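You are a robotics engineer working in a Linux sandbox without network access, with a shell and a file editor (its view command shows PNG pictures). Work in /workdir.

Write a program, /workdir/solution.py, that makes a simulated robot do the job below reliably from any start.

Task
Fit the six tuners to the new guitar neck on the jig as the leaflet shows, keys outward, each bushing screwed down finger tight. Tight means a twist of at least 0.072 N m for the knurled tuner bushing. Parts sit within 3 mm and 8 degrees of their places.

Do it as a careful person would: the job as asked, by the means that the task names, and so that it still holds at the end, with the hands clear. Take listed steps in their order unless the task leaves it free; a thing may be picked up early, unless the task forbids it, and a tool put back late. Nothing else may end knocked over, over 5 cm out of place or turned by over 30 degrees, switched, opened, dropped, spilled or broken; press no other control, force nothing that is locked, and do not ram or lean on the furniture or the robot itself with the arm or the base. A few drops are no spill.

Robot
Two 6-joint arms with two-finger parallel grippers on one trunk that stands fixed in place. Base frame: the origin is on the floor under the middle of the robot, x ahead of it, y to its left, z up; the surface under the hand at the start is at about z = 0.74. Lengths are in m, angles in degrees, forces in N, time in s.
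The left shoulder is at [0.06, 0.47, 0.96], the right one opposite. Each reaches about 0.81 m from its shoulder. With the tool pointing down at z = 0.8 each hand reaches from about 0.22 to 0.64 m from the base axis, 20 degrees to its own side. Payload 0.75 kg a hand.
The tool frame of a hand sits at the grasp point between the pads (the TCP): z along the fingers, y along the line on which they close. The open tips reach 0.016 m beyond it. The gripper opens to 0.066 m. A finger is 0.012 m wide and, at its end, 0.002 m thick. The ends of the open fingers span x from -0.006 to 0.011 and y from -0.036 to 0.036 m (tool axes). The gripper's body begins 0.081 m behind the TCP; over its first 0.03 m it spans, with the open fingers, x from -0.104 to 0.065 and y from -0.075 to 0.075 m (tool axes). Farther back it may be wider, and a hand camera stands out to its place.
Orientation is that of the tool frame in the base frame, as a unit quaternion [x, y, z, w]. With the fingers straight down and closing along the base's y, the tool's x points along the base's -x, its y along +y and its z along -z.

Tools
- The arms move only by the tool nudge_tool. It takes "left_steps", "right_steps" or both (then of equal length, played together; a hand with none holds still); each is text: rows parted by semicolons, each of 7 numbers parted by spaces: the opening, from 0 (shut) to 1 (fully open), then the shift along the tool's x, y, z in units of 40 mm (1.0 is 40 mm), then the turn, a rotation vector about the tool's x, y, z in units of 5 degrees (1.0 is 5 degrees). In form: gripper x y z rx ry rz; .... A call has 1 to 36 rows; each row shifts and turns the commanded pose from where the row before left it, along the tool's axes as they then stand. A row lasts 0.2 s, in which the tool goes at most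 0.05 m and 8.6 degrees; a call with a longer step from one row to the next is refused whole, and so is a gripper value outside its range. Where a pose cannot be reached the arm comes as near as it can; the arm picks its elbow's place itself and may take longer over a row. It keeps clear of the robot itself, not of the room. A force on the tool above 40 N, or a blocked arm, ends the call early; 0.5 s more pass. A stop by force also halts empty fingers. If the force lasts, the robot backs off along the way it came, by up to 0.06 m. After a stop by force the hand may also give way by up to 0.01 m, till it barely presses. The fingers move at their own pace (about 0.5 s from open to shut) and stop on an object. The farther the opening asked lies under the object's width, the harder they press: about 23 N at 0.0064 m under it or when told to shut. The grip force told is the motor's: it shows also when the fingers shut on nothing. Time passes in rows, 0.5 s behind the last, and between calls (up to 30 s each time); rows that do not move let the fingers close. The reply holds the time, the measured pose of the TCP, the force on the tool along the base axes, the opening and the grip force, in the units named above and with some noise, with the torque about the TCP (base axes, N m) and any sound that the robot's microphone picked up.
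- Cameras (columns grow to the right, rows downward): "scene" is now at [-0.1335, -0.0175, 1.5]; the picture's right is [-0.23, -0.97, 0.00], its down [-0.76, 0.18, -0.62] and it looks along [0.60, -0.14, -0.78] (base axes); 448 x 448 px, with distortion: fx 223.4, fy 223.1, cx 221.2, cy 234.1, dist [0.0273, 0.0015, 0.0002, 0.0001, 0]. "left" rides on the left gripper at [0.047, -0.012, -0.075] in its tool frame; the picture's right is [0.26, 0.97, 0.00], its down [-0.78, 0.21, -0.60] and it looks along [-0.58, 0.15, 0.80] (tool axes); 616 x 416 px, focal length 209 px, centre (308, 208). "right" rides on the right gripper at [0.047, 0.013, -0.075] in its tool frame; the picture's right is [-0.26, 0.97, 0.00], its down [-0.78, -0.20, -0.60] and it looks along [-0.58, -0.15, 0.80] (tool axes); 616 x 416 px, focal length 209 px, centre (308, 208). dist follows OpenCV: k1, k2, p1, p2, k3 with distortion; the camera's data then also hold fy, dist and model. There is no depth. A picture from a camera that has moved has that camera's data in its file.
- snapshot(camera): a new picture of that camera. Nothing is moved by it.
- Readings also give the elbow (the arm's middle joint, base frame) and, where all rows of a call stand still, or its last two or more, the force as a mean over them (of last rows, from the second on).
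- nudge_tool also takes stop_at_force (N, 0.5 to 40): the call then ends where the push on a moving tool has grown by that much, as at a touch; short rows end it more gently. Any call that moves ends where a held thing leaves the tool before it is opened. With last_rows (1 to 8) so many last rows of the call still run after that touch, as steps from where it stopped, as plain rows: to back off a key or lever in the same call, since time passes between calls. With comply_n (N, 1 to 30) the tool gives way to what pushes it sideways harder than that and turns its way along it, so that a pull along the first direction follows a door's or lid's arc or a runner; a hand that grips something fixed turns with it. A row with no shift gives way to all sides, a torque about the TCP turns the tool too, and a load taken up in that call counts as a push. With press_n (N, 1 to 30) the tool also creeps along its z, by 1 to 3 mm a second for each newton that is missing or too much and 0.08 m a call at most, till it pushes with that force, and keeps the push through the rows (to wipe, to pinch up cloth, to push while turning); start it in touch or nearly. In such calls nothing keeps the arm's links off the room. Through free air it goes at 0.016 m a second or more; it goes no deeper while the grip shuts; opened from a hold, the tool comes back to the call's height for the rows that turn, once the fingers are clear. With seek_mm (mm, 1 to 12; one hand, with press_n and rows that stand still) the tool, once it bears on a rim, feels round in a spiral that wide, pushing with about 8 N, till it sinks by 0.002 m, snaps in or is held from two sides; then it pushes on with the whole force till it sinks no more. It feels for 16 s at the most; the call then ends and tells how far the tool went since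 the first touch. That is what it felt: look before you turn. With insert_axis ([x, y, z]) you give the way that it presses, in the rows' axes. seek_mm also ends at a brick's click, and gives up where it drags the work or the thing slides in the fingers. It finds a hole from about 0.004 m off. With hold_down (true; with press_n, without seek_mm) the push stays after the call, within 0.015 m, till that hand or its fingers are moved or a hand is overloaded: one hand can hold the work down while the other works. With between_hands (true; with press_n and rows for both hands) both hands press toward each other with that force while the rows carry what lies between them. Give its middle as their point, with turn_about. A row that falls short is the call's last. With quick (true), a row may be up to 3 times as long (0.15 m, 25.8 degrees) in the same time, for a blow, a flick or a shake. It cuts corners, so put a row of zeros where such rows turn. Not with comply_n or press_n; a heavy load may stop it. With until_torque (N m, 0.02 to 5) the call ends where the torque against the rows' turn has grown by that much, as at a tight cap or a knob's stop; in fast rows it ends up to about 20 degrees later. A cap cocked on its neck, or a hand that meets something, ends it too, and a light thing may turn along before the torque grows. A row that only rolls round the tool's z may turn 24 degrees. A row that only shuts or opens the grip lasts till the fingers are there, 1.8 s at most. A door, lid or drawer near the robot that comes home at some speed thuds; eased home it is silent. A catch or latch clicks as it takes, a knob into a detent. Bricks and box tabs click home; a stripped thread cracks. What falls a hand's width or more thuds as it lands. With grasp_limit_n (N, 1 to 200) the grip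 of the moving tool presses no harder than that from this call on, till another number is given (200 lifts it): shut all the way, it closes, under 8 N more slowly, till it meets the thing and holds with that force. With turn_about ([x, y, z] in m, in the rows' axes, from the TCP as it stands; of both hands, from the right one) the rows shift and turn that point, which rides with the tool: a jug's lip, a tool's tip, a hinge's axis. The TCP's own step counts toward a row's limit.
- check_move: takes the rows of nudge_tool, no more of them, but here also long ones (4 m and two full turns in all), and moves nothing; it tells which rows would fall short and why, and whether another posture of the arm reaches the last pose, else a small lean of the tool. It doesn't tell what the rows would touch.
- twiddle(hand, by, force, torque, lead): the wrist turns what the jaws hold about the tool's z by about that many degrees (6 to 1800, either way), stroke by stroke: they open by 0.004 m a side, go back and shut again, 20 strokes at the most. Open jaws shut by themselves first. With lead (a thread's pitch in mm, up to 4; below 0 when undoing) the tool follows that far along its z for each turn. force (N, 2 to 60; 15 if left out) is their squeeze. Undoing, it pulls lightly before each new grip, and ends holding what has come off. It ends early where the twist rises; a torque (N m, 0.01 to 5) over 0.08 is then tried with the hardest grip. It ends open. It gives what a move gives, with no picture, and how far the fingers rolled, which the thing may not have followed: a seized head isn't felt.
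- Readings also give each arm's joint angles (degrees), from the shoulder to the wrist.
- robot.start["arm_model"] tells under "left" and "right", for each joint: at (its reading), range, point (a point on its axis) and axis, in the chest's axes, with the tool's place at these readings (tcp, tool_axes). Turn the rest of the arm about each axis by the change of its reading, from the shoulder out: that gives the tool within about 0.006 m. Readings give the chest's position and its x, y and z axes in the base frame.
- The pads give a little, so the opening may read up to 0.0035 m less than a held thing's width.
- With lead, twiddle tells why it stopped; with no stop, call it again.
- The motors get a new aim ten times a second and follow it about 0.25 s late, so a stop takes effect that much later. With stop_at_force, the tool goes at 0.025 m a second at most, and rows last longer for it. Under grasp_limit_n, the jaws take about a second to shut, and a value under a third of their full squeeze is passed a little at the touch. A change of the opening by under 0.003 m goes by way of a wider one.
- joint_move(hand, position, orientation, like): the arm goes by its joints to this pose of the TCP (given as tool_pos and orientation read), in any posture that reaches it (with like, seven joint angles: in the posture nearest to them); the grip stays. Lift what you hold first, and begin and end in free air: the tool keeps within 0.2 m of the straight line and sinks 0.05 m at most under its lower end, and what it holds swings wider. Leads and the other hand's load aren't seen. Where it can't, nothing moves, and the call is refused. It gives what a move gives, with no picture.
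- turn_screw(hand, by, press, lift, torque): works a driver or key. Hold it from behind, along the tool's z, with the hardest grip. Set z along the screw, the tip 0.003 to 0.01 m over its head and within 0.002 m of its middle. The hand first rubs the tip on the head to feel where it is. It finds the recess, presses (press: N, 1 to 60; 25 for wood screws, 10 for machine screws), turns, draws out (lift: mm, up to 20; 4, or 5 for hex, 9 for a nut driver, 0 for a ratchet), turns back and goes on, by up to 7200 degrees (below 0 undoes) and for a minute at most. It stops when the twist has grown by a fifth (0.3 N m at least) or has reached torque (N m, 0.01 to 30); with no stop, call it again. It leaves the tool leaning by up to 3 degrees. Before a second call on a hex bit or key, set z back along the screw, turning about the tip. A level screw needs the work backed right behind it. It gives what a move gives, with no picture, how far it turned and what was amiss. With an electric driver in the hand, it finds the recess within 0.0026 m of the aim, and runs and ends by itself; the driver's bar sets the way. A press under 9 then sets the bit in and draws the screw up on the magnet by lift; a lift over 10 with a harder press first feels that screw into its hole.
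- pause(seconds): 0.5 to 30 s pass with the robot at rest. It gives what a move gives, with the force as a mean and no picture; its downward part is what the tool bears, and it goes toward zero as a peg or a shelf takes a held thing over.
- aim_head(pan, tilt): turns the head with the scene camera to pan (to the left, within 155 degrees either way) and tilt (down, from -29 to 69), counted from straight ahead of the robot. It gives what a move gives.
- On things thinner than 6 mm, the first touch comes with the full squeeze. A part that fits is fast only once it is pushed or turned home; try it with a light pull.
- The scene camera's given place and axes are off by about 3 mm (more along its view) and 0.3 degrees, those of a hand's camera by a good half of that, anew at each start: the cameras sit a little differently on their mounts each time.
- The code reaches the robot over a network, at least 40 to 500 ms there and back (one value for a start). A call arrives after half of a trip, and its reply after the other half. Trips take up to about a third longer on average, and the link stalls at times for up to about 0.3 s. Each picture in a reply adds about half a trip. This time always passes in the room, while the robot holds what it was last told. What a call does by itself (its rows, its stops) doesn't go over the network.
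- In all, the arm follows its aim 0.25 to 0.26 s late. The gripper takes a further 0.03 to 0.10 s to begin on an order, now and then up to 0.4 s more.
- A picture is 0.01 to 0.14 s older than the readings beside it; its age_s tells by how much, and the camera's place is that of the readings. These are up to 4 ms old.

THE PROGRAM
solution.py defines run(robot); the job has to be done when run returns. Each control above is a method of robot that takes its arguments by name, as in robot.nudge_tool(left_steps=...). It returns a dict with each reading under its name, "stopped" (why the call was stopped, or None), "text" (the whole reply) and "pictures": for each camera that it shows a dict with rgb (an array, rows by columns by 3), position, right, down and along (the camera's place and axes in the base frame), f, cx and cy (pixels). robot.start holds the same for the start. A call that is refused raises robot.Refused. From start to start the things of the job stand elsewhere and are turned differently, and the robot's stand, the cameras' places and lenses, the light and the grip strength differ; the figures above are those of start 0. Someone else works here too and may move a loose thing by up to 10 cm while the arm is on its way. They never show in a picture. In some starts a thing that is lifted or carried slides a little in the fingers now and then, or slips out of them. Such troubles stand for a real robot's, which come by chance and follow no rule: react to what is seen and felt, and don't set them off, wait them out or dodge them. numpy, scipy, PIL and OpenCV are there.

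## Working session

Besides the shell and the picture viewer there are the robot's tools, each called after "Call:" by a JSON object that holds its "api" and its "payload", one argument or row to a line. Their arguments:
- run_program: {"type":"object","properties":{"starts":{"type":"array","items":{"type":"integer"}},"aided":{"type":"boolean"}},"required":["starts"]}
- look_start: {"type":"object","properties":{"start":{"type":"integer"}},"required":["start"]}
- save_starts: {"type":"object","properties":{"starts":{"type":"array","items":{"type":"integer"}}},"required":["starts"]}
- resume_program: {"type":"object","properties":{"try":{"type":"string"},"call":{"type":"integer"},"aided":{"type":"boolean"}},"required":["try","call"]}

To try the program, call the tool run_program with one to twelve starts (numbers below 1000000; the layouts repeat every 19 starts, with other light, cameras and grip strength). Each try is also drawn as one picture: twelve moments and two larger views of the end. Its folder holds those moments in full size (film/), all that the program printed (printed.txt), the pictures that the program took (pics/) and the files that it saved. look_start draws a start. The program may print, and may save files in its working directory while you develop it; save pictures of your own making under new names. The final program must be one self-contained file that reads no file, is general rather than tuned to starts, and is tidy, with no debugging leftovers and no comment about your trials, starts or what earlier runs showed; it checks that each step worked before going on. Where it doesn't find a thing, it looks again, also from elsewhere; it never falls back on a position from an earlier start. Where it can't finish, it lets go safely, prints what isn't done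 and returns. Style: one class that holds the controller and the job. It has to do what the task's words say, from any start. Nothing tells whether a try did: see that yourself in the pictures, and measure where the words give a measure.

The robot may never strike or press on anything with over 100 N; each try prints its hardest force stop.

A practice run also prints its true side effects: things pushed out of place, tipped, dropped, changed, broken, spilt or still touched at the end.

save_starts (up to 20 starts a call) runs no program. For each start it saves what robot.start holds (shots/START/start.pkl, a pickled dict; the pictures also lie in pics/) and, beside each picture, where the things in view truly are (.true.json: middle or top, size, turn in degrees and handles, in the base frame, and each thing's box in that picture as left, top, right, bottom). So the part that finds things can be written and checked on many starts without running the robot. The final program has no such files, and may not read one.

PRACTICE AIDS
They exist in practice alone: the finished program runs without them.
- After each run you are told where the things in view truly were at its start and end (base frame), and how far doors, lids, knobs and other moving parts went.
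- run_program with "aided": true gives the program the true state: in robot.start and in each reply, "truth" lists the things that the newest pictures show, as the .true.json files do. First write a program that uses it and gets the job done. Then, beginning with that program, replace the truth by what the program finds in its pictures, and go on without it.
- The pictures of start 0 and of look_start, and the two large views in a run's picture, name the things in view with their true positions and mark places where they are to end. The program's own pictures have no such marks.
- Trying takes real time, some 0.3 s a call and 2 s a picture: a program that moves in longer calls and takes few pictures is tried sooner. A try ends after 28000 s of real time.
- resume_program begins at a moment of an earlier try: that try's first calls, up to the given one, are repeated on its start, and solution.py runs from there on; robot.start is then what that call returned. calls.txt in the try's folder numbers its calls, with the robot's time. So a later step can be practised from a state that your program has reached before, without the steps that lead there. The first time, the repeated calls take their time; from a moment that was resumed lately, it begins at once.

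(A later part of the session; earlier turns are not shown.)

```bash
cd /workdir; wc -l src/*.py; ls runs 2>/dev/null | tail -5; ls; free -m; nproc
```

```text
   272 src/a_base.py
   329 src/b_shapes.py
   282 src/c_vision.py
   262 src/d_sense.py
   155 src/e_move.py
    95 src/f_parts.py
   178 src/g_plan.py
   531 src/h_job.py
  2104 total
022_start70
022_start72
022_start73
022_start74
023_start7
cache
dev
pics
runs
shots
solution.py
src
start0
tools
               total        used        free      shared  buff/cache   available
Mem:            3984         194        3895          13          36        3790
Swap:              0           0           0
2
```

```bash
cd /workdir; cat src/a_base.py src/b_shapes.py
```

```text
"""Fits six tuners to a guitar neck on its jig and screws their bushings down.

The arms are soft and their readings are some degrees off, so the program measures
everything with the hand cameras: the jig, the parts board and the neck serve as
landmarks from which each arm is calibrated as it works. Poses are 4 x 4 matrices in
the base frame, in metres and radians; the shapes of things are given in millimetres.
"""
from collections import Counter
from contextlib import suppress
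from functools import cache, partial
from itertools import islice
from operator import itemgetter
from types import SimpleNamespace as Record

import cv2
import numpy as np
from scipy.sparse import csr_matrix

MM = 0.001
DEG = np.pi / 180
UP = np.array([0.0, 0.0, 1.0])
TABLE = 0.74
SAFE_HEIGHT = 0.825
HANDS = ("left", "right")
FIRST, SECOND = itemgetter(0), itemgetter(1)


# ---------------------------------------------------------------- poses

def turn(vector):
    """The rotation matrix of a rotation vector, or of each of many."""
    vector = np.asarray(vector, float)
    if vector.ndim == 1:
        return cv2.Rodrigues(vector)[0]
    cross = np.cross(np.eye(3), vector[..., None, :])
    angle = np.linalg.norm(vector, axis=-1)[..., None, None] / np.pi
    return np.eye(3) + np.sinc(angle) * cross + np.sinc(angle / 2) ** 2 / 2 * cross @ cross


def quaternion(rotation):
    vector = turn_vector(rotation)
    angle = np.linalg.norm(vector)
    return np.r_[vector * np.sinc(angle / (2 * np.pi)) / 2, np.cos(angle / 2)]


def turn_vector(rotation):
    """The rotation vector of a rotation matrix."""
    skew = rotation - rotation.T
    sine = np.array([skew[2, 1], skew[0, 2], skew[1, 0]]) / 2
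    cosine = (np.trace(rotation) - 1) / 2
    if cosine < -0.99:
        return cv2.Rodrigues(np.ascontiguousarray(rotation))[0].ravel()
    return sine / np.sinc(np.arctan2(np.linalg.norm(sine), cosine) / np.pi)


def about(axis, angle):
    """Rotations about axis 0, 1 or 2, for one angle or an array of them."""
    angle = np.asarray(angle, float)
    result = np.zeros(angle.shape + (3, 3))
    a, b = (axis + 1) % 3, (axis + 2) % 3
    result[..., axis, axis] = 1
    result[..., a, a] = result[..., b, b] = np.cos(angle)
    result[..., b, a] = np.sin(angle)
    result[..., a, b] = -np.sin(angle)
    return result


def frame(rotation=np.eye(3), origin=(0, 0, 0)):
    rotation, origin = np.asarray(rotation, float), np.asarray(origin, float)
    pose = np.zeros(np.broadcast_shapes(rotation.shape[:-2], origin.shape[:-1]) + (4, 4))
    pose[..., :3, :3], pose[..., :3, 3], pose[..., 3, 3] = rotation, origin, 1
    return pose


def inverse(pose):
    return np.linalg.inv(pose)


def carry(pose, points):
    """Points given in a frame (or in several), as seen from outside it."""
    points = np.asarray(points, float)
    if points.ndim == 1:
        return pose[..., :3, :3] @ points + pose[..., :3, 3]
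    return points @ np.swapaxes(pose[..., :3, :3], -1, -2) + pose[..., None, :3, 3]


def shifted(pose, shift):
    return frame(pose[..., :3, :3], pose[..., :3, 3] + shift)


def stepped(pose, step):
    """A pose shifted by step[:3] and turned about its own origin by step[3:]."""
    return frame(turn(step[3:]) @ pose[:3, :3], pose[:3, 3] + step[:3])


def step_to(pose, goal):
    return np.r_[goal[:3, 3] - pose[:3, 3], turn_vector(goal[:3, :3] @ pose[:3, :3].T)]


def lever(arm):
    """Turns a step about one point into the same step about another, an arm's length away."""
    matrix = np.eye(6)
    matrix[:3, 3:] = [[0, arm[2], -arm[1]], [-arm[2], 0, arm[0]], [arm[1], -arm[0], 0]]
    return matrix


def swung(pose, vector, pivot):
    """A pose turned by a rotation vector about a point."""
    rotation = turn(vector)
    return frame(rotation @ pose[:3, :3], pivot + rotation @ (pose[:3, 3] - pivot))


def spun_like(pose, other):
    """A pose turned about its own z, so as to be as like another as it can."""
    between = pose[:3, :3].T @ other[:3, :3]
    return pose @ frame(about(2, np.arctan2(between[1, 0] - between[0, 1], between[0, 0] + between[1, 1])))


def leaning(heading, lean):
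    """The tool's axes with its fingers leaning toward a heading, the camera beneath."""
    return about(2, heading) @ about(1, np.pi - np.asarray(lean))


def upward(tool):
    """The steepest way up that keeps a thing midway between the fingers."""
    return unit(UP - tool[:3, 1] * tool[2, 1])


def tilt(pose):
    return np.arccos(np.clip(pose[..., 2, 2], -1, 1))


def unit(vectors):
    return vectors / (np.linalg.norm(vectors, axis=-1, keepdims=True) + 1e-12)


def distance(a, b):
    return np.linalg.norm(np.asarray(a) - b, axis=-1)


def clear_of(points, places, radius):
    """Which points lie, seen from above, beyond a radius of all the places."""
    x, y = np.moveaxis(points[..., :2], -1, 0).astype(np.float32)
    clear = np.ones(x.shape, bool)
    for place in np.float32(places):
        clear &= (x - place[0]) ** 2 + (y - place[1]) ** 2 > radius ** 2
    return clear


def lattice(*axes):
    """All combinations of the given values, one to a row."""
    return np.stack(np.meshgrid(*axes, indexing="ij"), -1).reshape(-1, len(axes))


# ---------------------------------------------------------------- arms

SHOULDER = {"left": np.array([0.06, 0.47, 0.96]), "right": np.array([0.06, -0.47, 0.96])}
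JOINT_SIGNS = {"left": np.array([-1, 1, 1, -1, 1, -1]), "right": np.ones(6)}
UPPER_ARM = np.array([0.05955, 0, 0.3])
FOREARM = 0.3
HAND_LENGTH = 0.1997
PARKING = np.array([0.25, 0, 0.03])
FULL_OPENING = 0.066
ROW_SHIFT, ROW_TURN, MOST_ROWS = 0.04, 5 * DEG, 36
FINGERTIP = np.array([3.5, 0, 16.25]) * MM


def forward(hand, joints):
    """The tool's pose, and a point on each joint's axis with the axis itself."""
    base = about(2, joints[0])
    elbow = SHOULDER[hand] + base @ about(1, joints[1]) @ UPPER_ARM
    forearm = base @ about(1, joints[1] + joints[2])
    wrist = elbow + FOREARM * forearm[:, 2]
    rolled = forearm @ about(2, joints[3])
    tool = rolled @ about(1, joints[4]) @ about(2, joints[5])
    points = np.array([SHOULDER[hand], SHOULDER[hand], elbow, wrist, wrist, wrist])
    axes = np.array([UP, base[:, 1], base[:, 1], forearm[:, 2], rolled[:, 1], tool[:, 2]])
    return frame(tool, wrist + HAND_LENGTH * tool[:, 2]), points, axes


def jacobian(hand, joints):
    tool, points, axes = forward(hand, joints)
    return np.hstack([np.cross(axes, tool[:3, 3] - points), axes]).T


def backward(hand, tool):
    """The joint angles for one tool pose or many; not a number where out of reach."""
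    wrist = tool[..., :3, 3] - HAND_LENGTH * tool[..., :3, 2] - SHOULDER[hand]
    heading = np.arctan2(wrist[..., 1], wrist[..., 0])
    upper, crank = np.linalg.norm(UPPER_ARM), np.arctan2(UPPER_ARM[0], UPPER_ARM[2])
    cosine = ((wrist ** 2).sum(-1) - upper ** 2 - FOREARM ** 2) / (2 * upper * FOREARM)
    bend = np.arccos(np.where(abs(cosine) < 1, cosine, np.nan))
    shoulder = (np.arctan2(np.hypot(wrist[..., 0], wrist[..., 1]), wrist[..., 2]) - crank
                - np.arctan2(FOREARM * np.sin(bend), upper + FOREARM * np.cos(bend)))
    forearm = about(2, heading) @ about(1, shoulder + bend + crank)
    rest = np.swapaxes(forearm, -1, -2) @ tool[..., :3, :3]
    return np.stack([heading, shoulder, bend + crank,
                     np.arctan2(rest[..., 1, 2], rest[..., 0, 2]), tilt(rest),
                     np.arctan2(rest[..., 2, 1], -rest[..., 2, 0])], -1)


def leeway(joints):
    """How far a posture is from the limits, a straight elbow and a straight wrist."""
    low = np.array([-100, -60, 37, -100, 13, -165]) * DEG
    high = np.array([100, 69.5, 140, 100, 118, 165]) * DEG
    return np.nan_to_num(np.minimum(joints - low, high - joints).min(-1), nan=-1)


def in_rows(hand, start, goal, pace=1.0):
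    """Postures from one to another, each within a share of a row's limits from the last."""
    if not np.isfinite(goal - start).all():
        return [goal]
    rates = np.array([jacobian(hand, joints) @ (goal - start) for joints in (start, (start + goal) / 2, goal)])
    shift, swing = np.linalg.norm(rates.reshape(3, 2, 3), axis=2).max(0)
    return list(np.linspace(start, goal, int(max(shift / 0.046, swing / (8 * DEG)) / pace) + 2)[1:])


def weight_torques(hand, joints):
    """Roughly what the arm's own weight asks of each joint, in N m."""
    tool, points, axes = forward(hand, joints)
    centres = [(points[1] + points[2]) / 2, (points[2] + points[3]) / 2, carry(tool, [0, 0, -0.12])]
    torques = np.zeros(6)
    for centre, weight, count in zip(centres, (12, 12, 9), (2, 3, 5)):
        torques[:count] += (np.cross(centre - points, -weight * UP) * axes).sum(1)[:count]
    return torques


def slack(hand, joints):
    """How far the joints sag from their command, and by how much more or less friction holds them."""
    torques = weight_torques(hand, joints)
    return (np.array([0, 0.34 + 0.077 * torques[1], 0.45, 0, 0.53 * torques[4], 0]) * DEG,
            np.array([0.15, 0.5 + 0.031 * torques[1], 0.4, 0.15, 0.18, 0.15]) * DEG)


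def read_joints(reply, hand):
    """The joint angles of a reply, sharpened by its finer reading of the tool's position."""
    joints = np.radians(reply[hand + "_joint angles"])[[0, 1, 3, 4, 5, 6]] * JOINT_SIGNS[hand]
    rates = jacobian(hand, joints)[:3]
    miss = reply[hand + "_tool_pos"] - forward(hand, joints)[0][:3, 3]
    return joints + rates.T @ np.linalg.solve(rates @ rates.T + 0.02 * np.eye(3), miss)


# The errors of an arm: five terms for each joint's reading, then small steps of the base,
# the links and the flange, a part that holds only near one posture, and the camera's mount.
ARM_SPREAD = np.r_[np.array([1.2, 1.2, 1.2, 3.5, 2.5, 4]) * DEG, [0.006] * 6, [0.005] * 12,
                   [0, 0.0005, 0.001, 0.005, 0.005, 0], [6 * MM] * 3, [0.4 * DEG] * 2,
                   [1 * MM] * 3, [0.3 * DEG] * 2, [0.5 * MM] * 3, [0.15 * DEG] * 3,
                   np.array([2.2, 1.6, 3]) * MM, [0.2 * DEG] * 3] + 1e-6
JOINT_TERMS, FRAME_TERMS, LOCAL_TERMS, MOUNT_TERMS = slice(30), slice(30, 46), slice(40, 46), slice(46, 52)


def error_model(hand, joints, errors):
    """The true joint angles, a further small step of the tool, and the tool's step per error."""
    swing = joints - [0, 0.7, 1.2, 0, 0.9, 0]
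    basis = np.array([np.ones(6), swing, np.sin(swing), np.cos(swing) - 1,
                      weight_torques(hand, joints) - [0, 10, 4, 0, 0, 0]])
    true = joints + (basis * errors[JOINT_TERMS].reshape(5, 6)).sum(0)
    tool, points, axes = forward(hand, true)
    rates = np.zeros((len(errors), 6))
    rates[JOINT_TERMS] = (basis[:, :, None] * jacobian(hand, true).T).reshape(30, 6)
    rates[30:33, :3] = np.eye(3)
    rates[33:35] = np.hstack([np.cross(np.eye(3)[:2], tool[:3, 3] - points[0]), np.eye(3)[:2]])
    rates[35:38, :3] = unit(points[2] - points[1]), axes[3], axes[5]
    rates[38:40, 3:] = tool[:3, :2].T
    rates[LOCAL_TERMS] = np.eye(6)
    return true, errors[FRAME_TERMS] @ rates[FRAME_TERMS], rates.T



def nearness(joints, others):
    """How much of an arm's local errors carries over from one posture to another."""
    return np.exp(-np.sum((joints - others) ** 2) / (30 * DEG) ** 2)

# ---------------------------------------------------------------- shapes

TABLETOP, WOOD, FELT, BLUE, BLACK, ROSEWOOD, PEARL, HOLE, CORK, STEEL, CREAM, BRASS, FINGER = range(13)

# Colours against the grey table: log of red to green, of blue to green, and of brightness.
COLOURS = {TABLETOP: (0, 0, 0), WOOD: (0.2, -0.38, 0.3), FELT: (-0.51, -0.26, -0.32),
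           BLUE: (-0.3, 0.45, -0.4), BLACK: (0.13, -0.15, -1.35), ROSEWOOD: (0.22, -0.12, -0.46),
           PEARL: (0.03, -0.08, 0.7), HOLE: (0.2, -0.15, -1.6), CORK: (0.28, -0.45, 0.1)}

# The blend of red, green and blue that falls at the outer edge of a material; where it is
# zero, any change of colour counts.
CONTRAST = np.zeros((13, 3))
CONTRAST[[WOOD, FELT, BLUE]] = (1.4, 0, -1.4), (-1, 0.3, 0), (-1, -0.3, 0.5)
CONTRAST[[BLACK, HOLE, FINGER]] = -0.4
CONTRAST[PEARL] = 0.4


def ring(radius, corners=16):
    angles = np.arange(corners) * 2 * np.pi / corners
    return radius * np.c_[np.cos(angles), np.sin(angles)]


def oblong(x0, x1, y0, y1):
    (x0, x1), (y0, y1) = sorted((x0, x1)), sorted((y0, y1))
    return np.array([(x0, y0), (x1, y0), (x1, y1), (x0, y1)], float)


def rounded(length, width, radius):
    centres = oblong(-1, 1, -1, 1)[[2, 3, 0, 1]] * [length / 2 - radius, width / 2 - radius]
    arc = ring(radius, 12)
    return np.vstack([centre + arc[np.arange(3 * k, 3 * k + 4) % 12] for k, centre in enumerate(centres)])


def block(outline, low, high, stuff, spacing=2, top=None, pose=np.eye(4), edges="top side foot"):
    """A convex block over an outline (in mm), with points along the edges that can be tracked."""
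    count = len(outline)
    lower = np.c_[outline, np.full(count, low)] * MM
    upper = np.c_[outline if top is None else top, np.full(count, high)] * MM
    sides = unit(np.cross(np.roll(lower, -1, 0) - lower, upper - lower))
    samples = [np.zeros((0, 12))]
    for k in range(count):
        after = (k + 1) % count
        for kind, start, end, other in (("top", upper[k], upper[after], UP),
                                        ("foot", lower[k], lower[after], -UP),
                                        ("side", lower[k], upper[k], sides[k - 1])):
            if kind in edges:
                number = max(1, round(distance(start, end) / (spacing * MM)))
                points = start + ((np.arange(number) + 0.5) / number)[:, None] * (end - start)
                samples.append(np.c_[points, np.tile(np.r_[unit(end - start), sides[k], other], (number, 1))])
    samples = np.vstack(samples).reshape(-1, 4, 3) @ pose[:3, :3].T
    samples[:, 0] += pose[:3, 3]
    normals = np.vstack([sides, UP, -UP]) @ pose[:3, :3].T
    offsets = np.r_[(sides * lower).sum(1), high * MM, -low * MM] + normals @ pose[:3, 3]
    return Record(samples=samples, normals=normals, offsets=offsets, stuff=stuff,
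                  corners=carry(pose, np.vstack([lower, upper])), flat=high - low < 0.2)


def patch(outline, height, stuff, spacing=2):
    """A mark that lies flat on a surface."""
    return block(outline, height - 0.05, height + 0.05, stuff, spacing, edges="top")


def shape(*blocks):
    samples = np.vstack([b.samples for b in blocks])
    solid = [b for b in blocks if not b.flat]
    return Record(blocks=solid, patches=[b for b in blocks if b.flat],
                  points=samples[:, 0], tangents=samples[:, 1], faces=samples[:, 2:],
                  stuff=np.concatenate([np.full(len(b.samples), b.stuff) for b in blocks]),
                  flat=np.concatenate([np.full(len(b.samples), b.flat) for b in blocks]),
                  normals=np.vstack([b.normals for b in solid]),
                  offsets=np.concatenate([b.offsets for b in solid]),
                  firsts=np.cumsum([0] + [len(b.offsets) for b in solid[:-1]]),
                  corners=np.vstack([b.corners for b in solid]), outlines={})


def cast(body, eye, points):
    """Where the rays from an eye through points first meet a shape (1 is at the point), and on what."""
    rates = (points - eye) @ body.normals.T
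    ways = (body.offsets - body.normals @ eye) / np.where(rates == 0, 1e-12, rates)
    enter = np.maximum.reduceat(np.where(rates < 0, ways, -np.inf), body.firsts, axis=1)
    leave = np.minimum.reduceat(np.where(rates < 0, np.inf, ways), body.firsts, axis=1)
    enter = np.where((enter < leave) & (enter > 0), enter, np.inf)
    first = enter.min(1)
    stuff = np.array([b.stuff for b in body.blocks])[enter.argmin(1)]
    return first, np.where(np.isfinite(first), stuff, TABLETOP)


def outline(body, eye):
    """The edge points of a shape that show from an eye (all in the shape's frame)."""
    sight = eye - body.points
    facing = (body.faces * sight[:, None]).sum(2) > 0
    rim = facing[:, 0] != facing[:, 1]
    sharp = (body.faces[:, 0] * body.faces[:, 1]).sum(1) < 0.6
    index = np.flatnonzero(np.where(body.flat, facing[:, 1], rim | (facing.all(1) & sharp)))
    first = cast(body, eye, body.points[index])[0]
    index = index[(1 - first) * np.linalg.norm(sight[index], axis=1) < 0.3 * MM]
    points, stuff, flat = body.points[index], body.stuff[index], body.flat[index]
    outward = unit(np.cross(body.tangents[index], sight[index]))
    away = np.where(flat[:, None], body.faces[index, 0], body.faces[index].sum(1))
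    outward *= np.sign((outward * away).sum(1))[:, None]
    border = flat | (cast(body, eye, points + 0.4 * MM * outward)[1] != stuff)
    edges = Record(points=points, tangents=body.tangents[index], outward=outward, stuff=stuff, border=border)
    return some(edges, border | (stuff != FINGER))


def some(edges, chosen):
    return Record(**{name: values[chosen] for name, values in vars(edges).items()})


# The jig's frame lies on the table under its middle, with y toward the pockets.
JIG_TOP, POCKET_WALL = 21, 3.4
POCKETS = [(side * 24, 257 - 42 * row) for side in (1, -1) for row in range(3)]


def jig_shape():
    blocks = [block(oblong(-49.3, 49.3, -314.3, 314.3), 0, JIG_TOP, WOOD, 6, edges="top")]
    for x, y in POCKETS:
        out = np.sign(x)
        walls = [oblong(-13.5, 13.5, end * 11.5, end * 14.5) for end in (-1, 1)]
        walls += [oblong(out * 10.5, out * 13.5, end * 5.6, end * 11.5) for end in (-1, 1)]
        walls += [oblong(-out * 10.5, -out * 13.5, -11.5, 11.5)]
        blocks += [block(wall + (x, y), JIG_TOP, JIG_TOP + POCKET_WALL, BLUE, 3, edges="top foot") for wall in walls]
    blocks += [block(oblong(side * 28.5, side * 40.5, -306, -266), JIG_TOP, 37, CORK, edges="") for side in (-1, 1)]
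    return shape(*blocks, block(oblong(-28.5, 28.5, -306, -266), JIG_TOP, 27, CORK, edges=""))


BOARD_TOP = 12
PEGS = lattice((-105, -64), (-52, 0, 52))


def board_shape():
    return shape(block(oblong(-135, 135, -90, 90), 0, BOARD_TOP, WOOD, edges=""),
                 patch(oblong(-129.7, 129.7, -84.7, 84.7), BOARD_TOP, FELT, 4),
                 *[block(ring(3, 8) + peg, BOARD_TOP, BOARD_TOP + 6, WOOD, edges="") for peg in PEGS])


# The neck's frame lies between the two holes nearest its tip, level with its back.
NECK_REST, HEAD_TOP, FRETBOARD_TOP = 27, 18.8, 25


def neck_shape():
    half = np.array([(21.4, -126.8), (36.9, -103.8), (41, 33.4), (30, 41.7)])
    frets = -132 - 630 * (1 - 2 ** (-np.arange(22) / 12))
    blocks = [block(np.vstack([half, (0, 47.6), half[::-1] * (-1, 1)]), 4, HEAD_TOP, BLACK, 4, edges="top"),
              block([(27.7, -588), (21.4, -132), (-21.4, -132), (-27.7, -588)], 0, FRETBOARD_TOP, ROSEWOOD, 6, edges="top"),
              block(oblong(-21.4, 21.4, -132, -126.8), 4, 26.5, PEARL, 4, edges="top"),
              patch(np.array([(5.6, 27), (0, 37), (-5.6, 27), (0, 17)]), HEAD_TOP, PEARL)]
    blocks += [patch(ring(5.1, 10) + (x, y - POCKETS[0][1]), HEAD_TOP, HOLE, 4) for x, y in POCKETS]
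    blocks += [patch(oblong(-18, 18, y - 0.9, y + 0.9), FRETBOARD_TOP, PEARL, 12) for y in frets[1:]]
    blocks += [patch(ring(3.3, 8) + (0, frets[k - 1:k + 1].mean()), FRETBOARD_TOP, PEARL, 4) for k in (3, 5, 7, 9, 15, 17, 19)]
    return shape(*blocks)


# A tuner stands on the middle of its housing, with x toward the key and z up the post.
HOUSING_TOP, POST_TOP = 11, 40.6


def tuner_shape():
    along_key = frame([[0, 0, 1], [1, 0, 0], [0, 1, 0]], [0, 0, 6 * MM])
    return shape(block(rounded(19.6, 21.7, 3.5), 0.6, HOUSING_TOP, STEEL, 2.5),
                 block(ring(4.1, 12), HOUSING_TOP, 17, STEEL, 3, edges="side"),
                 block(ring(2.5, 12), 17, POST_TOP, STEEL, 2.5, edges="top side"),
                 block(ring(1.3, 8), 10, 23, STEEL, 3, pose=along_key, edges="side"),
                 block(rounded(13.8, 18.7, 5.4) + (30, 0), 4.8, 7.6, CREAM, 2.5, edges="top foot"))


# A bushing stands on the end of its sleeve, with z toward its knurled head.
SLEEVE_TOP, BUSHING_TOP = 8.2, 15


def bushing_shape():
    return shape(block(ring(4.1), 0, SLEEVE_TOP, BRASS, edges="foot side"),
                 block(ring(8, 24), SLEEVE_TOP, SLEEVE_TOP + 1, BRASS, edges="foot"),
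                 block(ring(7.4, 24), SLEEVE_TOP + 1, BUSHING_TOP, BRASS, edges="top side"),
                 patch(ring(3, 12), BUSHING_TOP, HOLE),
                 block(ring(3.1, 12), -0.05, 0.05, HOLE, edges="top", pose=frame(about(0, np.pi))))


def finger_shape(opening):
    """Both fingers in the tool's frame, at an opening in metres."""
    blocks = []
    for side in (-1, 1):
        def section(x0, x1, inner, outer):
            return oblong(x0, x1, side * (opening / MM / 2 + inner), side * (opening / MM / 2 + outer))
        middle, shoulder = section(-18.3, 17.7, 4.8, 22.1), section(-25, 26, 4.8, 27)
        blocks += [block(middle, -30, 16.25, FINGER, 1.5, section(-1.4, 8.5, 0.07, 1.5), edges="top side"),
                   block(shoulder, -46, -30, FINGER, top=middle, edges=""),
                   block(shoulder, -66, -46, FINGER, edges=""),
                   block(section(-20, 20, 4.8, 28), -81, -66, FINGER, edges="")]
    return shape(*blocks)


def gripper_shape(hand):
    """A hand behind its fingers, in the tool's frame."""
    side = -12.5 if hand == "left" else 12.5
    return shape(block(oblong(-25, 26, -75, 75), -105, -81, FINGER, 8),
                 block(oblong(33, 66, side - 16, side + 16), -97, -61, FINGER, 6),
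                 block(oblong(-104, 35, -36, 36), -145, -99, FINGER, 8),
                 block(oblong(-40, 40, -40, 40), -230, -145, FINGER, 12))


def skin(body, spacing):
    """Points all over the blocks of a shape."""
    points = []
    for item in body.blocks:
        corners = item.corners.reshape(2, 2, 2, 3)
        corners = np.stack([corners[:, 0], corners[:, 1, ::-1]], 1)
        counts = [2 + int(np.linalg.norm(np.diff(corners, axis=k), axis=-1).max() / spacing) for k in range(3)]
        shares = lattice(*[np.linspace(0, 1, count) for count in counts])
        shares = shares[((shares == 0) | (shares == 1)).any(1)]
        points.append(np.einsum("ni,nj,nk,ijkp->np", *np.stack([1 - shares.T, shares.T], -1), corners))
    return np.vstack(points)


GRIPPERS = {hand: gripper_shape(hand) for hand in HANDS}


def arm_blocks(hand, tool, joints):
    """Blocks that enclose an arm, and the pose in which they are given."""
    points = carry(inverse(tool), forward(hand, joints)[1][1:4])
    cube = lattice(*[(-0.04, 0.04)] * 3)
    return GRIPPERS[hand].blocks + finger_shape(FULL_OPENING).blocks + [Record(corners=np.vstack([a + cube, b + cube])) for a, b in zip(points, points[1:])], tool


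SHAPES = dict(jig=jig_shape(), board=board_shape(), neck=neck_shape(), tuner=tuner_shape(), bushing=bushing_shape())
SHAPES["head"] = shape(*SHAPES["bushing"].blocks[1:])
SHAPES["post"] = shape(block(ring(2.5, 12), POST_TOP - 8, POST_TOP, STEEL))
SHAPES["stand"] = shape(*[block(oblong(-44, 44, *ends), -NECK_REST, top, WOOD, edges="")
                          for ends, top in (((-565, -20), -14), ((-565, -480), 5), ((-120, -20), 5))])
SHAPES["leaflet"] = shape(*[block(oblong(126 + 10 * k, 400, -200, 400), 0, 30 + 35 * k, PEARL, edges="") for k in range(7)])
LANDMARKS = ("jig", "board", "neck")


MIDDLE = dict(tuner=np.array([13, 0, 8]) * MM, bushing=np.array([0, 0, 9]) * MM)

# Where the fingers pinch each kind of part, and how thick it is there.
PINCH_POINT = dict(tuner=np.array([0, 0, 28 * MM]), bushing=np.array([0, 0, 11.8 * MM]))
PINCH_WIDTH = dict(tuner=4.8 * MM, bushing=14.2 * MM, neck=44.5 * MM)
GRIP_MARGIN = 14 * MM

# Points on the pads that can take a part, as far aside of and behind the fingertip, with their costs.
PAD_POINTS = dict(tuner=[(0, 7.5, 0), (2.4, 2.8, 0.6), (-2.4, 2.8, 0.6)],
                  bushing=[(0, 3.6, 0), (2.4, 2.8, 0.3), (-2.4, 2.8, 0.3), (3.8, 1.5, 1.2), (-3.8, 1.5, 1.2)])
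NECK_BALANCE, NECK_ENDS = np.array([0, -290, 15]) * MM, np.array([(0, 0, 0), (0, -560, 0)]) * MM

# How high each kind of part sits over the jig's plate, and how far the bushing's thread takes it down.
SEAT_HEIGHT = dict(tuner=0, bushing=18)
RIM_HEIGHT = dict(tuner=POCKET_WALL * MM, bushing=(POST_TOP - SEAT_HEIGHT["bushing"]) * MM)
RELEASE_HEIGHT = dict(tuner=0, bushing=7 * MM)
SEAT_SLACK = dict(tuner=2 * MM, bushing=12 * MM)
SEAT_PLAY = dict(tuner=(1, (0.6, 0.6, 1.5), (3, 3, 3)), post=(0, (0.8, 0.8, 0.3), (0, 0, 0)), head=(2, (0.4, 0.4, 3), (0.5, 0.5, 0)))
STOP_ROOM = dict(tuner=36 * MM, bushing=22 * MM)
UNSEEN = dict(tuner=12, bushing=2)
AIM = dict(tuner=0.4 * MM, bushing=0.6 * MM)
THREAD_LENGTH, THREAD_TURN, SPARE_TURN = 3 * MM, 1110 * DEG, 190 * DEG

SEARCH_GRID = lattice(np.arange(-0.272, 0.16, 0.0015), np.arange(-0.33, 0.75, 0.0015), [0]).reshape(288, -1, 3)
MAP_CORNER, MAP_SIZE = np.array([0, -0.85]), (1000, 1700)


def cells(points):
    """The cells of the terrain's map that lie under points."""
    indices = np.clip(((points[..., :2] - MAP_CORNER) / MM).astype(np.int32), 0, np.int32(MAP_SIZE) - 1)
    return indices[..., 0], indices[..., 1]


def clearance(kind, poses, heights):
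    """How far a part is over a map of heights, for one pose or many."""
    corners = carry(poses, SHAPES[kind].corners)
    return (corners[..., 2] - heights[cells(corners)]).min(-1)


def misplacement(kind, pose, heights):
    """What it takes off a pose's fit that the part would float or sink into things."""
    return max(abs(clearance(kind, pose, heights)) - 3 * MM, 0) / 0.1


def askew(pose):
    """How far a part's axis is from the vertical, be it upright or upside down."""
    return np.minimum(tilt(pose), np.pi - tilt(pose))


def levelled(kind, pose, heights):
    """A nearly level pose of a part, set flat on the surface that lies nearest to its foot."""
    pose = swung(pose, np.cross(pose[:3, 2], UP * np.sign(pose[2, 2])), carry(pose, SHAPES[kind].corners.mean(0)))
    corners = carry(pose, SHAPES[kind].corners)
    drops = heights[cells(corners)] - corners[:, 2].min()
    return shifted(pose, drops[abs(drops).argmin()] * UP)


@cache
def hand_points(hand, opening):
    """Points on a hand that must stay clear of things, and by how much."""
    fingers = skin(finger_shape(opening), 5 * MM)
    fingers = fingers[(fingers[:, 2] > -25 * MM) | (abs(fingers[:, 0]) > 17 * MM)]
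    points = np.vstack([fingers[(fingers[:, 2] > -25 * MM) | (np.arange(len(fingers)) % 3 == 0)], GRIPPERS[hand].points])
    return points, np.clip((FINGERTIP[2] - points[:, 2]) / 15, 0, 4 * MM)


def pinch(kind, heading, lean, aside, depth):
    """Tool poses in a part's frame that lay a point of the pads on its pinch point."""
    pad_point = FINGERTIP + np.stack([aside, 0 * aside, -depth], -1) * MM
    return frame(leaning(heading, lean), PINCH_POINT[kind]) @ frame(origin=-pad_point)


def grasp_set(kind):
    """Tool poses in a part's frame, as grasps by their turns about the part's axis, and their costs."""
    leans = np.array([10, 20, 28, 35, 41, 46, 51, 56, 66, 78, 90, 102, 114, 124, 129, 134, 140, 160])
    lean, index, heading = lattice(np.r_[0, leans, -leans] * DEG, np.arange(len(PAD_POINTS[kind])), np.arange(24) * 15 * DEG).T
    aside, depth, costs = np.array(PAD_POINTS[kind])[index.astype(int)].T
    poses = pinch(kind, heading, lean, aside, depth)
    if kind == "bushing":
        return Record(poses=poses.reshape(-1, 24, 4, 4), costs=costs[::24])
    tips = hand_points("left", PINCH_WIDTH[kind] + GRIP_MARGIN)[0], hand_points("left", PINCH_WIDTH[kind])[0]
    tips = np.vstack([points[points[:, 2] > -25 * MM] for points in tips])
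    tuner = shape(*[SHAPES[kind].blocks[k] for k in (0, 1, 4)])
    free = [np.maximum.reduceat(carry(pose, tips) @ tuner.normals.T - tuner.offsets, tuner.firsts, axis=1).min() > 0.7 * MM
            for pose in poses]
    return Record(poses=poses[free, None], costs=costs[free])


def grounded(kind, poses):
    """Poses of a part, moved so that its lowest point and its middle lie over the origin."""
    corners = carry(poses, SHAPES[kind].corners)
    return shifted(poses, -np.concatenate([corners.mean(-2)[..., :2], corners.min(-2)[..., 2:]], -1))


GRASPS = {kind: grasp_set(kind) for kind in PINCH_POINT}
```

```bash
cd /workdir; cat src/c_vision.py
```

```text
# ---------------------------------------------------------------- pictures

TEMPLATE_PITCH, TEMPLATE_SIZE = dict(tuner=2 * MM, bushing=1 * MM), 44


def make_view(picture):
    """A picture with its camera's data and an empty mask of what is hidden in it."""
    axes = np.array([picture["right"], picture["down"], picture["along"]], float).T
    left, _, right = np.linalg.svd(axes)
    image = np.asarray(picture["rgb"], np.float32)
    return Record(image=image, pose=frame(left @ right, picture["position"]),
                  focal=picture["f"], centre=np.array([picture["cx"], picture["cy"]]) - 0.5,
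                  hidden=np.zeros(image.shape[:2], np.uint8))


def project(view, points):
    local = (points - view.pose[:3, 3]) @ view.pose[:3, :3]
    return local[..., :2] * (view.focal / np.maximum(local[..., 2:], 1e-3)) + view.centre


def pixel_indices(view, poses, points):
    """Where the points of a shape fall in the flattened picture, for each of many poses."""
    lens = np.array([[view.focal, 0, view.centre[0] + 0.5, 0], [0, view.focal, view.centre[1] + 0.5, 0], [0, 0, 1, 0]])
    matrices = (lens @ inverse(view.pose) @ poses).astype(np.float32).swapaxes(0, 1)
    column, row, depth = matrices @ np.c_[points, np.ones(len(points))].T.astype(np.float32)
    scale, (height, width) = 1 / np.maximum(depth, 1e-3), view.hidden.shape
    return np.clip(row * scale, 0, height - 1).astype(np.int32) * width + np.clip(column * scale, 0, width - 1).astype(np.int32)


def rays(view, pixels):
    flat = (np.asarray(pixels, float) - view.centre) / view.focal
    return np.concatenate([flat, np.ones(flat.shape[:-1] + (1,))], -1) @ view.pose[:3, :3].T


def sample(image, pixels):
    """The image's values at a two-dimensional array of pixel positions."""
    return cv2.remap(image, np.clip(pixels, -9, 9999).astype(np.float32), None, cv2.INTER_LINEAR,
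                     borderMode=cv2.BORDER_REPLICATE)


def shows(view, pixels, hidden=None):
    hidden = view.hidden if hidden is None else hidden
    height, width = hidden.shape
    column, row = np.moveaxis(np.clip(pixels, 0, (width - 1, height - 1)).round().astype(int), -1, 0)
    return (column > 1) & (column < width - 2) & (row > 1) & (row < height - 2) & (hidden[row, column] == 0)


def paint(canvas, view, blocks, pose, value=None, grow=0):
    """Fills the pixels that blocks cover, with a value or with their material."""
    eye, along = view.pose[:3, 3], view.pose[:3, 2]
    for item in blocks:
        corners = carry(pose, item.corners)
        depth = (corners - eye) @ along - 5 * MM
        if depth.min() < 0:
            near, far = lattice(np.flatnonzero(depth < 0), np.flatnonzero(depth >= 0)).T
            share = (depth[far] / (depth[far] - depth[near]))[:, None]
            corners = np.vstack([corners[depth >= 0], corners[far] + share * (corners[near] - corners[far])])
        if len(corners):
            hull = cv2.convexHull((project(view, corners) * 8).astype(np.int32))
            colour = int(item.stuff if value is None else value)
            cv2.fillConvexPoly(canvas, hull, colour, shift=3)
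            if grow:
                cv2.polylines(canvas, [hull], True, colour, 2 * grow, shift=3)


def tones(image):
    """Log of red to green, of blue to green, and of brightness."""
    red, green, blue = np.moveaxis(np.log(image + 6), -1, 0)
    return np.stack([red - green, blue - green, green], -1)


def find_edges(view, edges, pose, reach, hidden=None):
    """Seeks a shape's edges in a picture, up to a number of pixels from where a pose puts them.

    Gives for each edge point its place, how its pixel moves with it, how far off the
    edge was found, and how distinct that edge is.
    """
    points = carry(pose, edges.points)
    pixels = project(view, points)
    seen = shows(view, pixels, hidden)
    edges, points, pixels = some(edges, seen), points[seen], pixels[seen]
    if not len(points):
        return Record(points=points, rates=points, misses=np.zeros(0), strength=np.zeros(0), stuff=edges.stuff)
    moves = (project(view, points[:, None] + 1e-5 * np.eye(3)) - pixels[:, None]) / 1e-5
    along = unit(np.einsum("nk,nkp->np", edges.tangents @ pose[:3, :3].T, moves))
    across = along[:, ::-1] * (-1, 1)
    rates = np.einsum("nkp,np->nk", moves, across)
    flip = np.sign((rates * (edges.outward @ pose[:3, :3].T)).sum(1))[:, None]
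    across, rates = across * flip, rates * flip
    offsets = np.arange(-reach - 1, reach + 1.01, 0.5)
    line = pixels[:, None] + offsets[:, None] * across[:, None]
    profile = sum(sample(view.image, line + k * along[:, None]) for k in (-0.8, 0, 0.8)) / 3
    fall = profile[:, :-2] - profile[:, 2:]
    level = profile[:, 1:-1] + 12
    brighter = (fall / level).mean(2, keepdims=True)
    colour = np.linalg.norm(fall - brighter * level, axis=2) * 2
    change = np.hypot(fall.mean(2), colour)
    blend = CONTRAST[edges.stuff] * edges.border[:, None]
    change = np.where(blend.any(1)[:, None], np.einsum("nlc,nc->nl", fall, blend), change)
    offsets, inner = offsets[2:-2], change[:, 1:-1]
    peaks = (inner >= change[:, :-2]) & (inner >= change[:, 2:]) & (inner > 0)
    contrast = inner / np.sqrt(level[:, 1:-1].mean(2) * 100)
    best = np.where(peaks, np.sqrt(abs(contrast)) * np.exp(-0.5 * (offsets / reach) ** 2), 0).argmax(1)
    each = np.arange(len(best))
    before, peak, after = (change[each, best + k] for k in range(3))
    between = 0.25 * (before - after) / np.minimum(before - 2 * peak + after, -1e-6)
    return Record(points=points, rates=rates, misses=offsets[best] + np.clip(between, -0.25, 0.25),
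                  strength=np.clip(contrast[each, best] * peaks[each, best] / 0.08 - 0.25, 0, 1), stuff=edges.stuff)


def edge_rows(found, pivot):
    """How the found edges' pixels move with a step of the shape about a pivot."""
    return np.hstack([found.rates, np.cross(found.points - pivot, found.rates)])


def edge_weights(found, reach, worth=50):
    """Weights that favour distinct, near edges and count them as so many separate ones at most."""
    weights = found.strength / (1 + (found.misses / max(reach / 3, 0.45)) ** 2) ** 2
    return weights * min(1, worth / max(weights.sum(), 1)) / max(0.35, reach / 6) ** 2


def agreement(found):
    """The share of a shape's edge points that lie on an edge of the picture."""
    return float(np.mean(found.strength * np.exp(-0.5 * (found.misses / 0.7) ** 2))) if len(found.misses) else 0.0


def surface_points(body, generator, count=700):
    """Points over a shape and round it, as seen from above, with their materials."""
    points = generator.uniform(body.corners.min(0) - 0.03, body.corners.max(0) + 0.03, (count, 3)) * (1, 1, 0)
    eye = np.array([0, 0, 100.0])
    first, stuff = cast(body, eye, points)
    points[:, 2] = np.where(np.isfinite(first), (1 - first) * eye[2], body.corners[:, 2].max() / 2)
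    for mark in body.patches:
        stuff[(points @ mark.normals[:-2].T < mark.offsets[:-2]).all(1)] = mark.stuff
    return points, stuff


def resemblance(shades, stuff):
    """How much tones look like a material, be the picture dull or vivid."""
    scale = np.float32((8, 8, 1.8))
    colour, shades = scale * np.float32(COLOURS[stuff]), scale * shades
    vividness = np.clip(shades @ colour / (colour @ colour + 1e-6), 0.6, 1.3)
    return np.exp(-((shades - vividness[..., None] * colour) ** 2 @ np.ones(3, np.float32)))


def likeness(view, grey):
    """For each material, how well each pixel speaks for it; zero where hidden."""
    shades = tones(cv2.GaussianBlur(view.image, (0, 0), 0.8)) - np.float32(grey)
    maps = np.zeros((13,) + view.hidden.shape, np.float32)
    for stuff in (WOOD, FELT, BLACK, ROSEWOOD):
        maps[stuff] = resemblance(shades, stuff) - 0.2
    maps[TABLETOP] = 0.1 - maps.max(0)
    maps[:, view.hidden > 0] = maps[:, [0, -1]] = maps[:, :, [0, -1]] = 0
    return maps.reshape(13, -1)


def edge_maps(view):
    """For eight directions, how much an edge that runs that way stands out at each pixel."""
    shades = tones(cv2.GaussianBlur(view.image, (0, 0), 0.7) + 14) * np.float32((1.5, 1.5, 1))
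    across, down = (cv2.Sobel(shades, -1, *order, scale=1 / 8) for order in ((1, 0), (0, 1)))
    wide, high, mixed = (product @ np.ones(3, np.float32) for product in (across ** 2, down ** 2, across * down))
    strength = np.sqrt(wide + high)
    strength = np.clip(strength / np.maximum(0.04, 0.6 * cv2.dilate(strength, np.ones((5, 5)))) - 0.3, 0, 1) * (view.hidden == 0)
    doubled = np.arctan2(-2 * mixed, high - wide)
    maps = [strength * np.maximum(np.cos(doubled - np.float32(k * np.pi / 4)), 0) ** 2 for k in range(8)]
    maps = np.array([cv2.GaussianBlur(m, (0, 0), 1) - cv2.blur(m, (15, 15)) for m in maps])
    maps[:, [0, -1]] = maps[:, :, [0, -1]] = 0
    return maps.reshape(8, -1)


def edge_directions(view, edges, pose):
    """Which of eight ways a shape's edges run in a picture."""
    run = project(view, carry(pose, edges.points + 1e-5 * edges.tangents)) - project(view, carry(pose, edges.points))
    return (np.arctan2(run[:, 1], run[:, 0]) * 8 / np.pi).round().astype(int) % 8


def hunt(clues, pivot, spread, generator):
    """The step about a pivot, within a covariance, that lays points where the maps of their kinds are highest.

    Each clue is a view, its maps, the kinds of the points and the points.
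    """
    root = np.linalg.cholesky(spread + 1e-12 * np.eye(6))

    def scores(draws):
        steps = draws @ root.T
        poses = frame(turn(steps[:, 3:]), pivot + steps[:, :3])
        return sum(maps[kinds, pixel_indices(view, poses, points - pivot)].mean(1) - 0.001 * (draws ** 2).sum(1)
                   for view, maps, kinds, points in clues)

    draws = generator.normal(size=(2500, 6)) * 1.2
    for jitter in (0.3, 0.2, 0.12, 0.08, 0.05, 0.03, 0.02, 0.01):
        best = draws[np.argsort(-scores(draws))[:30]]
        pairs = generator.integers(30, size=(3, 500))
        draws = best[pairs[0]] + 0.4 * (best[pairs[1]] - best[pairs[2]]) + generator.normal(size=(500, 6)) * jitter
        draws = np.vstack([best, draws])
    return root @ best[0]


def fit_shape(views, body, pose, spread, reaches, step=np.zeros(6)):
    """A shape's pose from its edges in some views and from a prior with this covariance, and its fit."""
    for reach in reaches:
        now, information, pull, fits = stepped(pose, step), np.zeros((6, 6)), np.zeros(6), []
        for view in views:
            found = find_edges(view, outline(body, carry(inverse(now), view.pose[:3, 3])), now, reach, view.cover)
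            rows = edge_rows(found, now[:3, 3])
            weighted = rows.T * edge_weights(found, reach)
            information, pull, fits = information + weighted @ rows, pull + weighted @ found.misses, fits + [agreement(found)]
        step = spread @ np.linalg.solve(np.eye(6) + information @ spread, pull + information @ step)
    return stepped(pose, step), np.mean(fits)


def looseness(shifts, twists, axes=np.eye(3), pivot=np.zeros(3)):
    """The covariance of a pose that may shift along three axes and twist about them at a pivot beside it."""
    root = lever(-pivot) @ np.kron(np.eye(2), axes) * np.r_[np.multiply(shifts, MM), np.multiply(twists, DEG)]
    return root @ root.T


def sliding(shift, twist):
    """The covariance of a pose that may slide and twist on the table."""
    return looseness((shift, shift, 0), (0, 0, twist))


def oddness(view, points, hidden):
    """How much a grid of points stands out in a view from all that runs straight through it, and how well they show."""
    pixels = project(view, points)
    seen = cv2.erode(shows(view, pixels, hidden).astype(np.uint8), np.ones((3, 3)))
    shades = cv2.GaussianBlur(tones(sample(view.image, pixels) + 14), (0, 0), 0.8) * np.float32((1.5, 1.5, 1))
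    lines, unseen = (np.ones((1, 21)), np.ones((21, 1))), 9 * (1 - seen[..., None].astype(np.float32))
    above = shades - np.maximum(*[cv2.morphologyEx(shades + unseen, cv2.MORPH_OPEN, line) for line in lines])
    below = np.minimum(*[cv2.morphologyEx(shades - unseen, cv2.MORPH_CLOSE, line) for line in lines]) - shades
    odd = np.clip(np.linalg.norm(np.maximum(np.maximum(above, below), 0), axis=2) / 0.4 - 0.2, 0, 1)
    sight = view.pose[:3, 3] - points
    return odd, seen * sight[..., 2] ** 2 / np.linalg.norm(sight, axis=-1) ** 4


def turned_to(view, point, pitch, size):
    """What a view shows round a point, as if the camera looked straight at it, at a pitch per pixel."""
    eye = view.pose[:3, 3]
    along = unit(point - eye)
    right = unit(np.cross(view.pose[:3, 1], along))
    turned = Record(pose=frame(np.c_[right, np.cross(along, right), along], eye),
                    focal=distance(point, eye) / pitch, centre=np.full(2, (size - 1) / 2))
    pixels = project(view, eye + rays(turned, np.indices((size, size)).T))
    turned.image, turned.hidden = sample(view.image, pixels), ~shows(view, pixels, view.cover)
    return turned


@cache
def templates(kind):
    """A part's edges as seen from all sides: its poses about its middle in a camera's axes, and a matrix that scores them."""
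    body, pitch, poses, columns = SHAPES[kind], TEMPLATE_PITCH[kind], [], []
    for polar in np.arange(0, 181, 12) * DEG:
        for heading in np.linspace(0, 2 * np.pi, int(30 * np.sin(polar) * (kind == "tuner")) + 1, endpoint=False):
            rolled = frame(about(2, np.arange(30) * 12 * DEG) @ about(1, polar) @ about(2, heading)) @ frame(origin=-MIDDLE[kind])
            edges = outline(body, carry(inverse(rolled[0]), -0.14 * UP))
            points, run = carry(rolled, edges.points), edges.tangents @ rolled[:, :3, :3].swapaxes(1, 2)
            column, row = (points[..., :2] / (1 + points[..., 2:] / 0.14) / pitch + TEMPLATE_SIZE / 2).astype(int).transpose(2, 0, 1)
            way = (np.arctan2(run[..., 1], run[..., 0]) * 8 / np.pi).round().astype(int) % 8
            poses += list(rolled)
            columns += [np.unique(cell) for cell in (way * TEMPLATE_SIZE + row) * TEMPLATE_SIZE + column]
    counts = np.array([len(cell) for cell in columns])
    weights = np.repeat(counts ** -0.7, counts).astype(np.float32)
    return np.array(poses), csr_matrix((weights, np.concatenate(columns), np.r_[0, counts.cumsum()]), (len(poses), 8 * TEMPLATE_SIZE ** 2))


def guesses(view, kind, point, count):
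    """The most likely poses of a part that shows near a point; their distance from the camera is left open."""
    pitch, size = TEMPLATE_PITCH[kind], TEMPLATE_SIZE + 24
    turned = turned_to(view, point, pitch / 2, 2 * size)
    maps = edge_maps(turned).reshape(8, size, 2, size, 2).max((2, 4))
    patches = np.lib.stride_tricks.sliding_window_view(maps, (25, 25), (1, 2)).reshape(-1, 25 * 25)
    poses, matrix = templates(kind)
    scores = matrix @ patches
    row, column = np.divmod(scores.argmax(1), 25)
    poses = turned.pose @ shifted(poses, np.c_[column - 12, row - 12, np.full(len(row), turned.focal / 2)] * pitch)
    scores = scores.max(1) * (1 + 0.1 * (askew(poses) < 12 * DEG) * (kind == 'bushing') + 0.1 * (tilt(poses) < 12 * DEG) - 0.15 * (tilt(poses) > 135 * DEG) * (kind == 'tuner'))
    marks, chosen = carry(poses, np.array([[0, 0, 0], [0, 0, 0.03], [0.03 * (kind == "tuner"), 0, 0]])), []
    for _ in range(count):
        chosen.append(scores.argmax())
        scores[distance(marks, marks[chosen[-1]]).max(1) < 13 * MM] = -1
    return poses[chosen]
```

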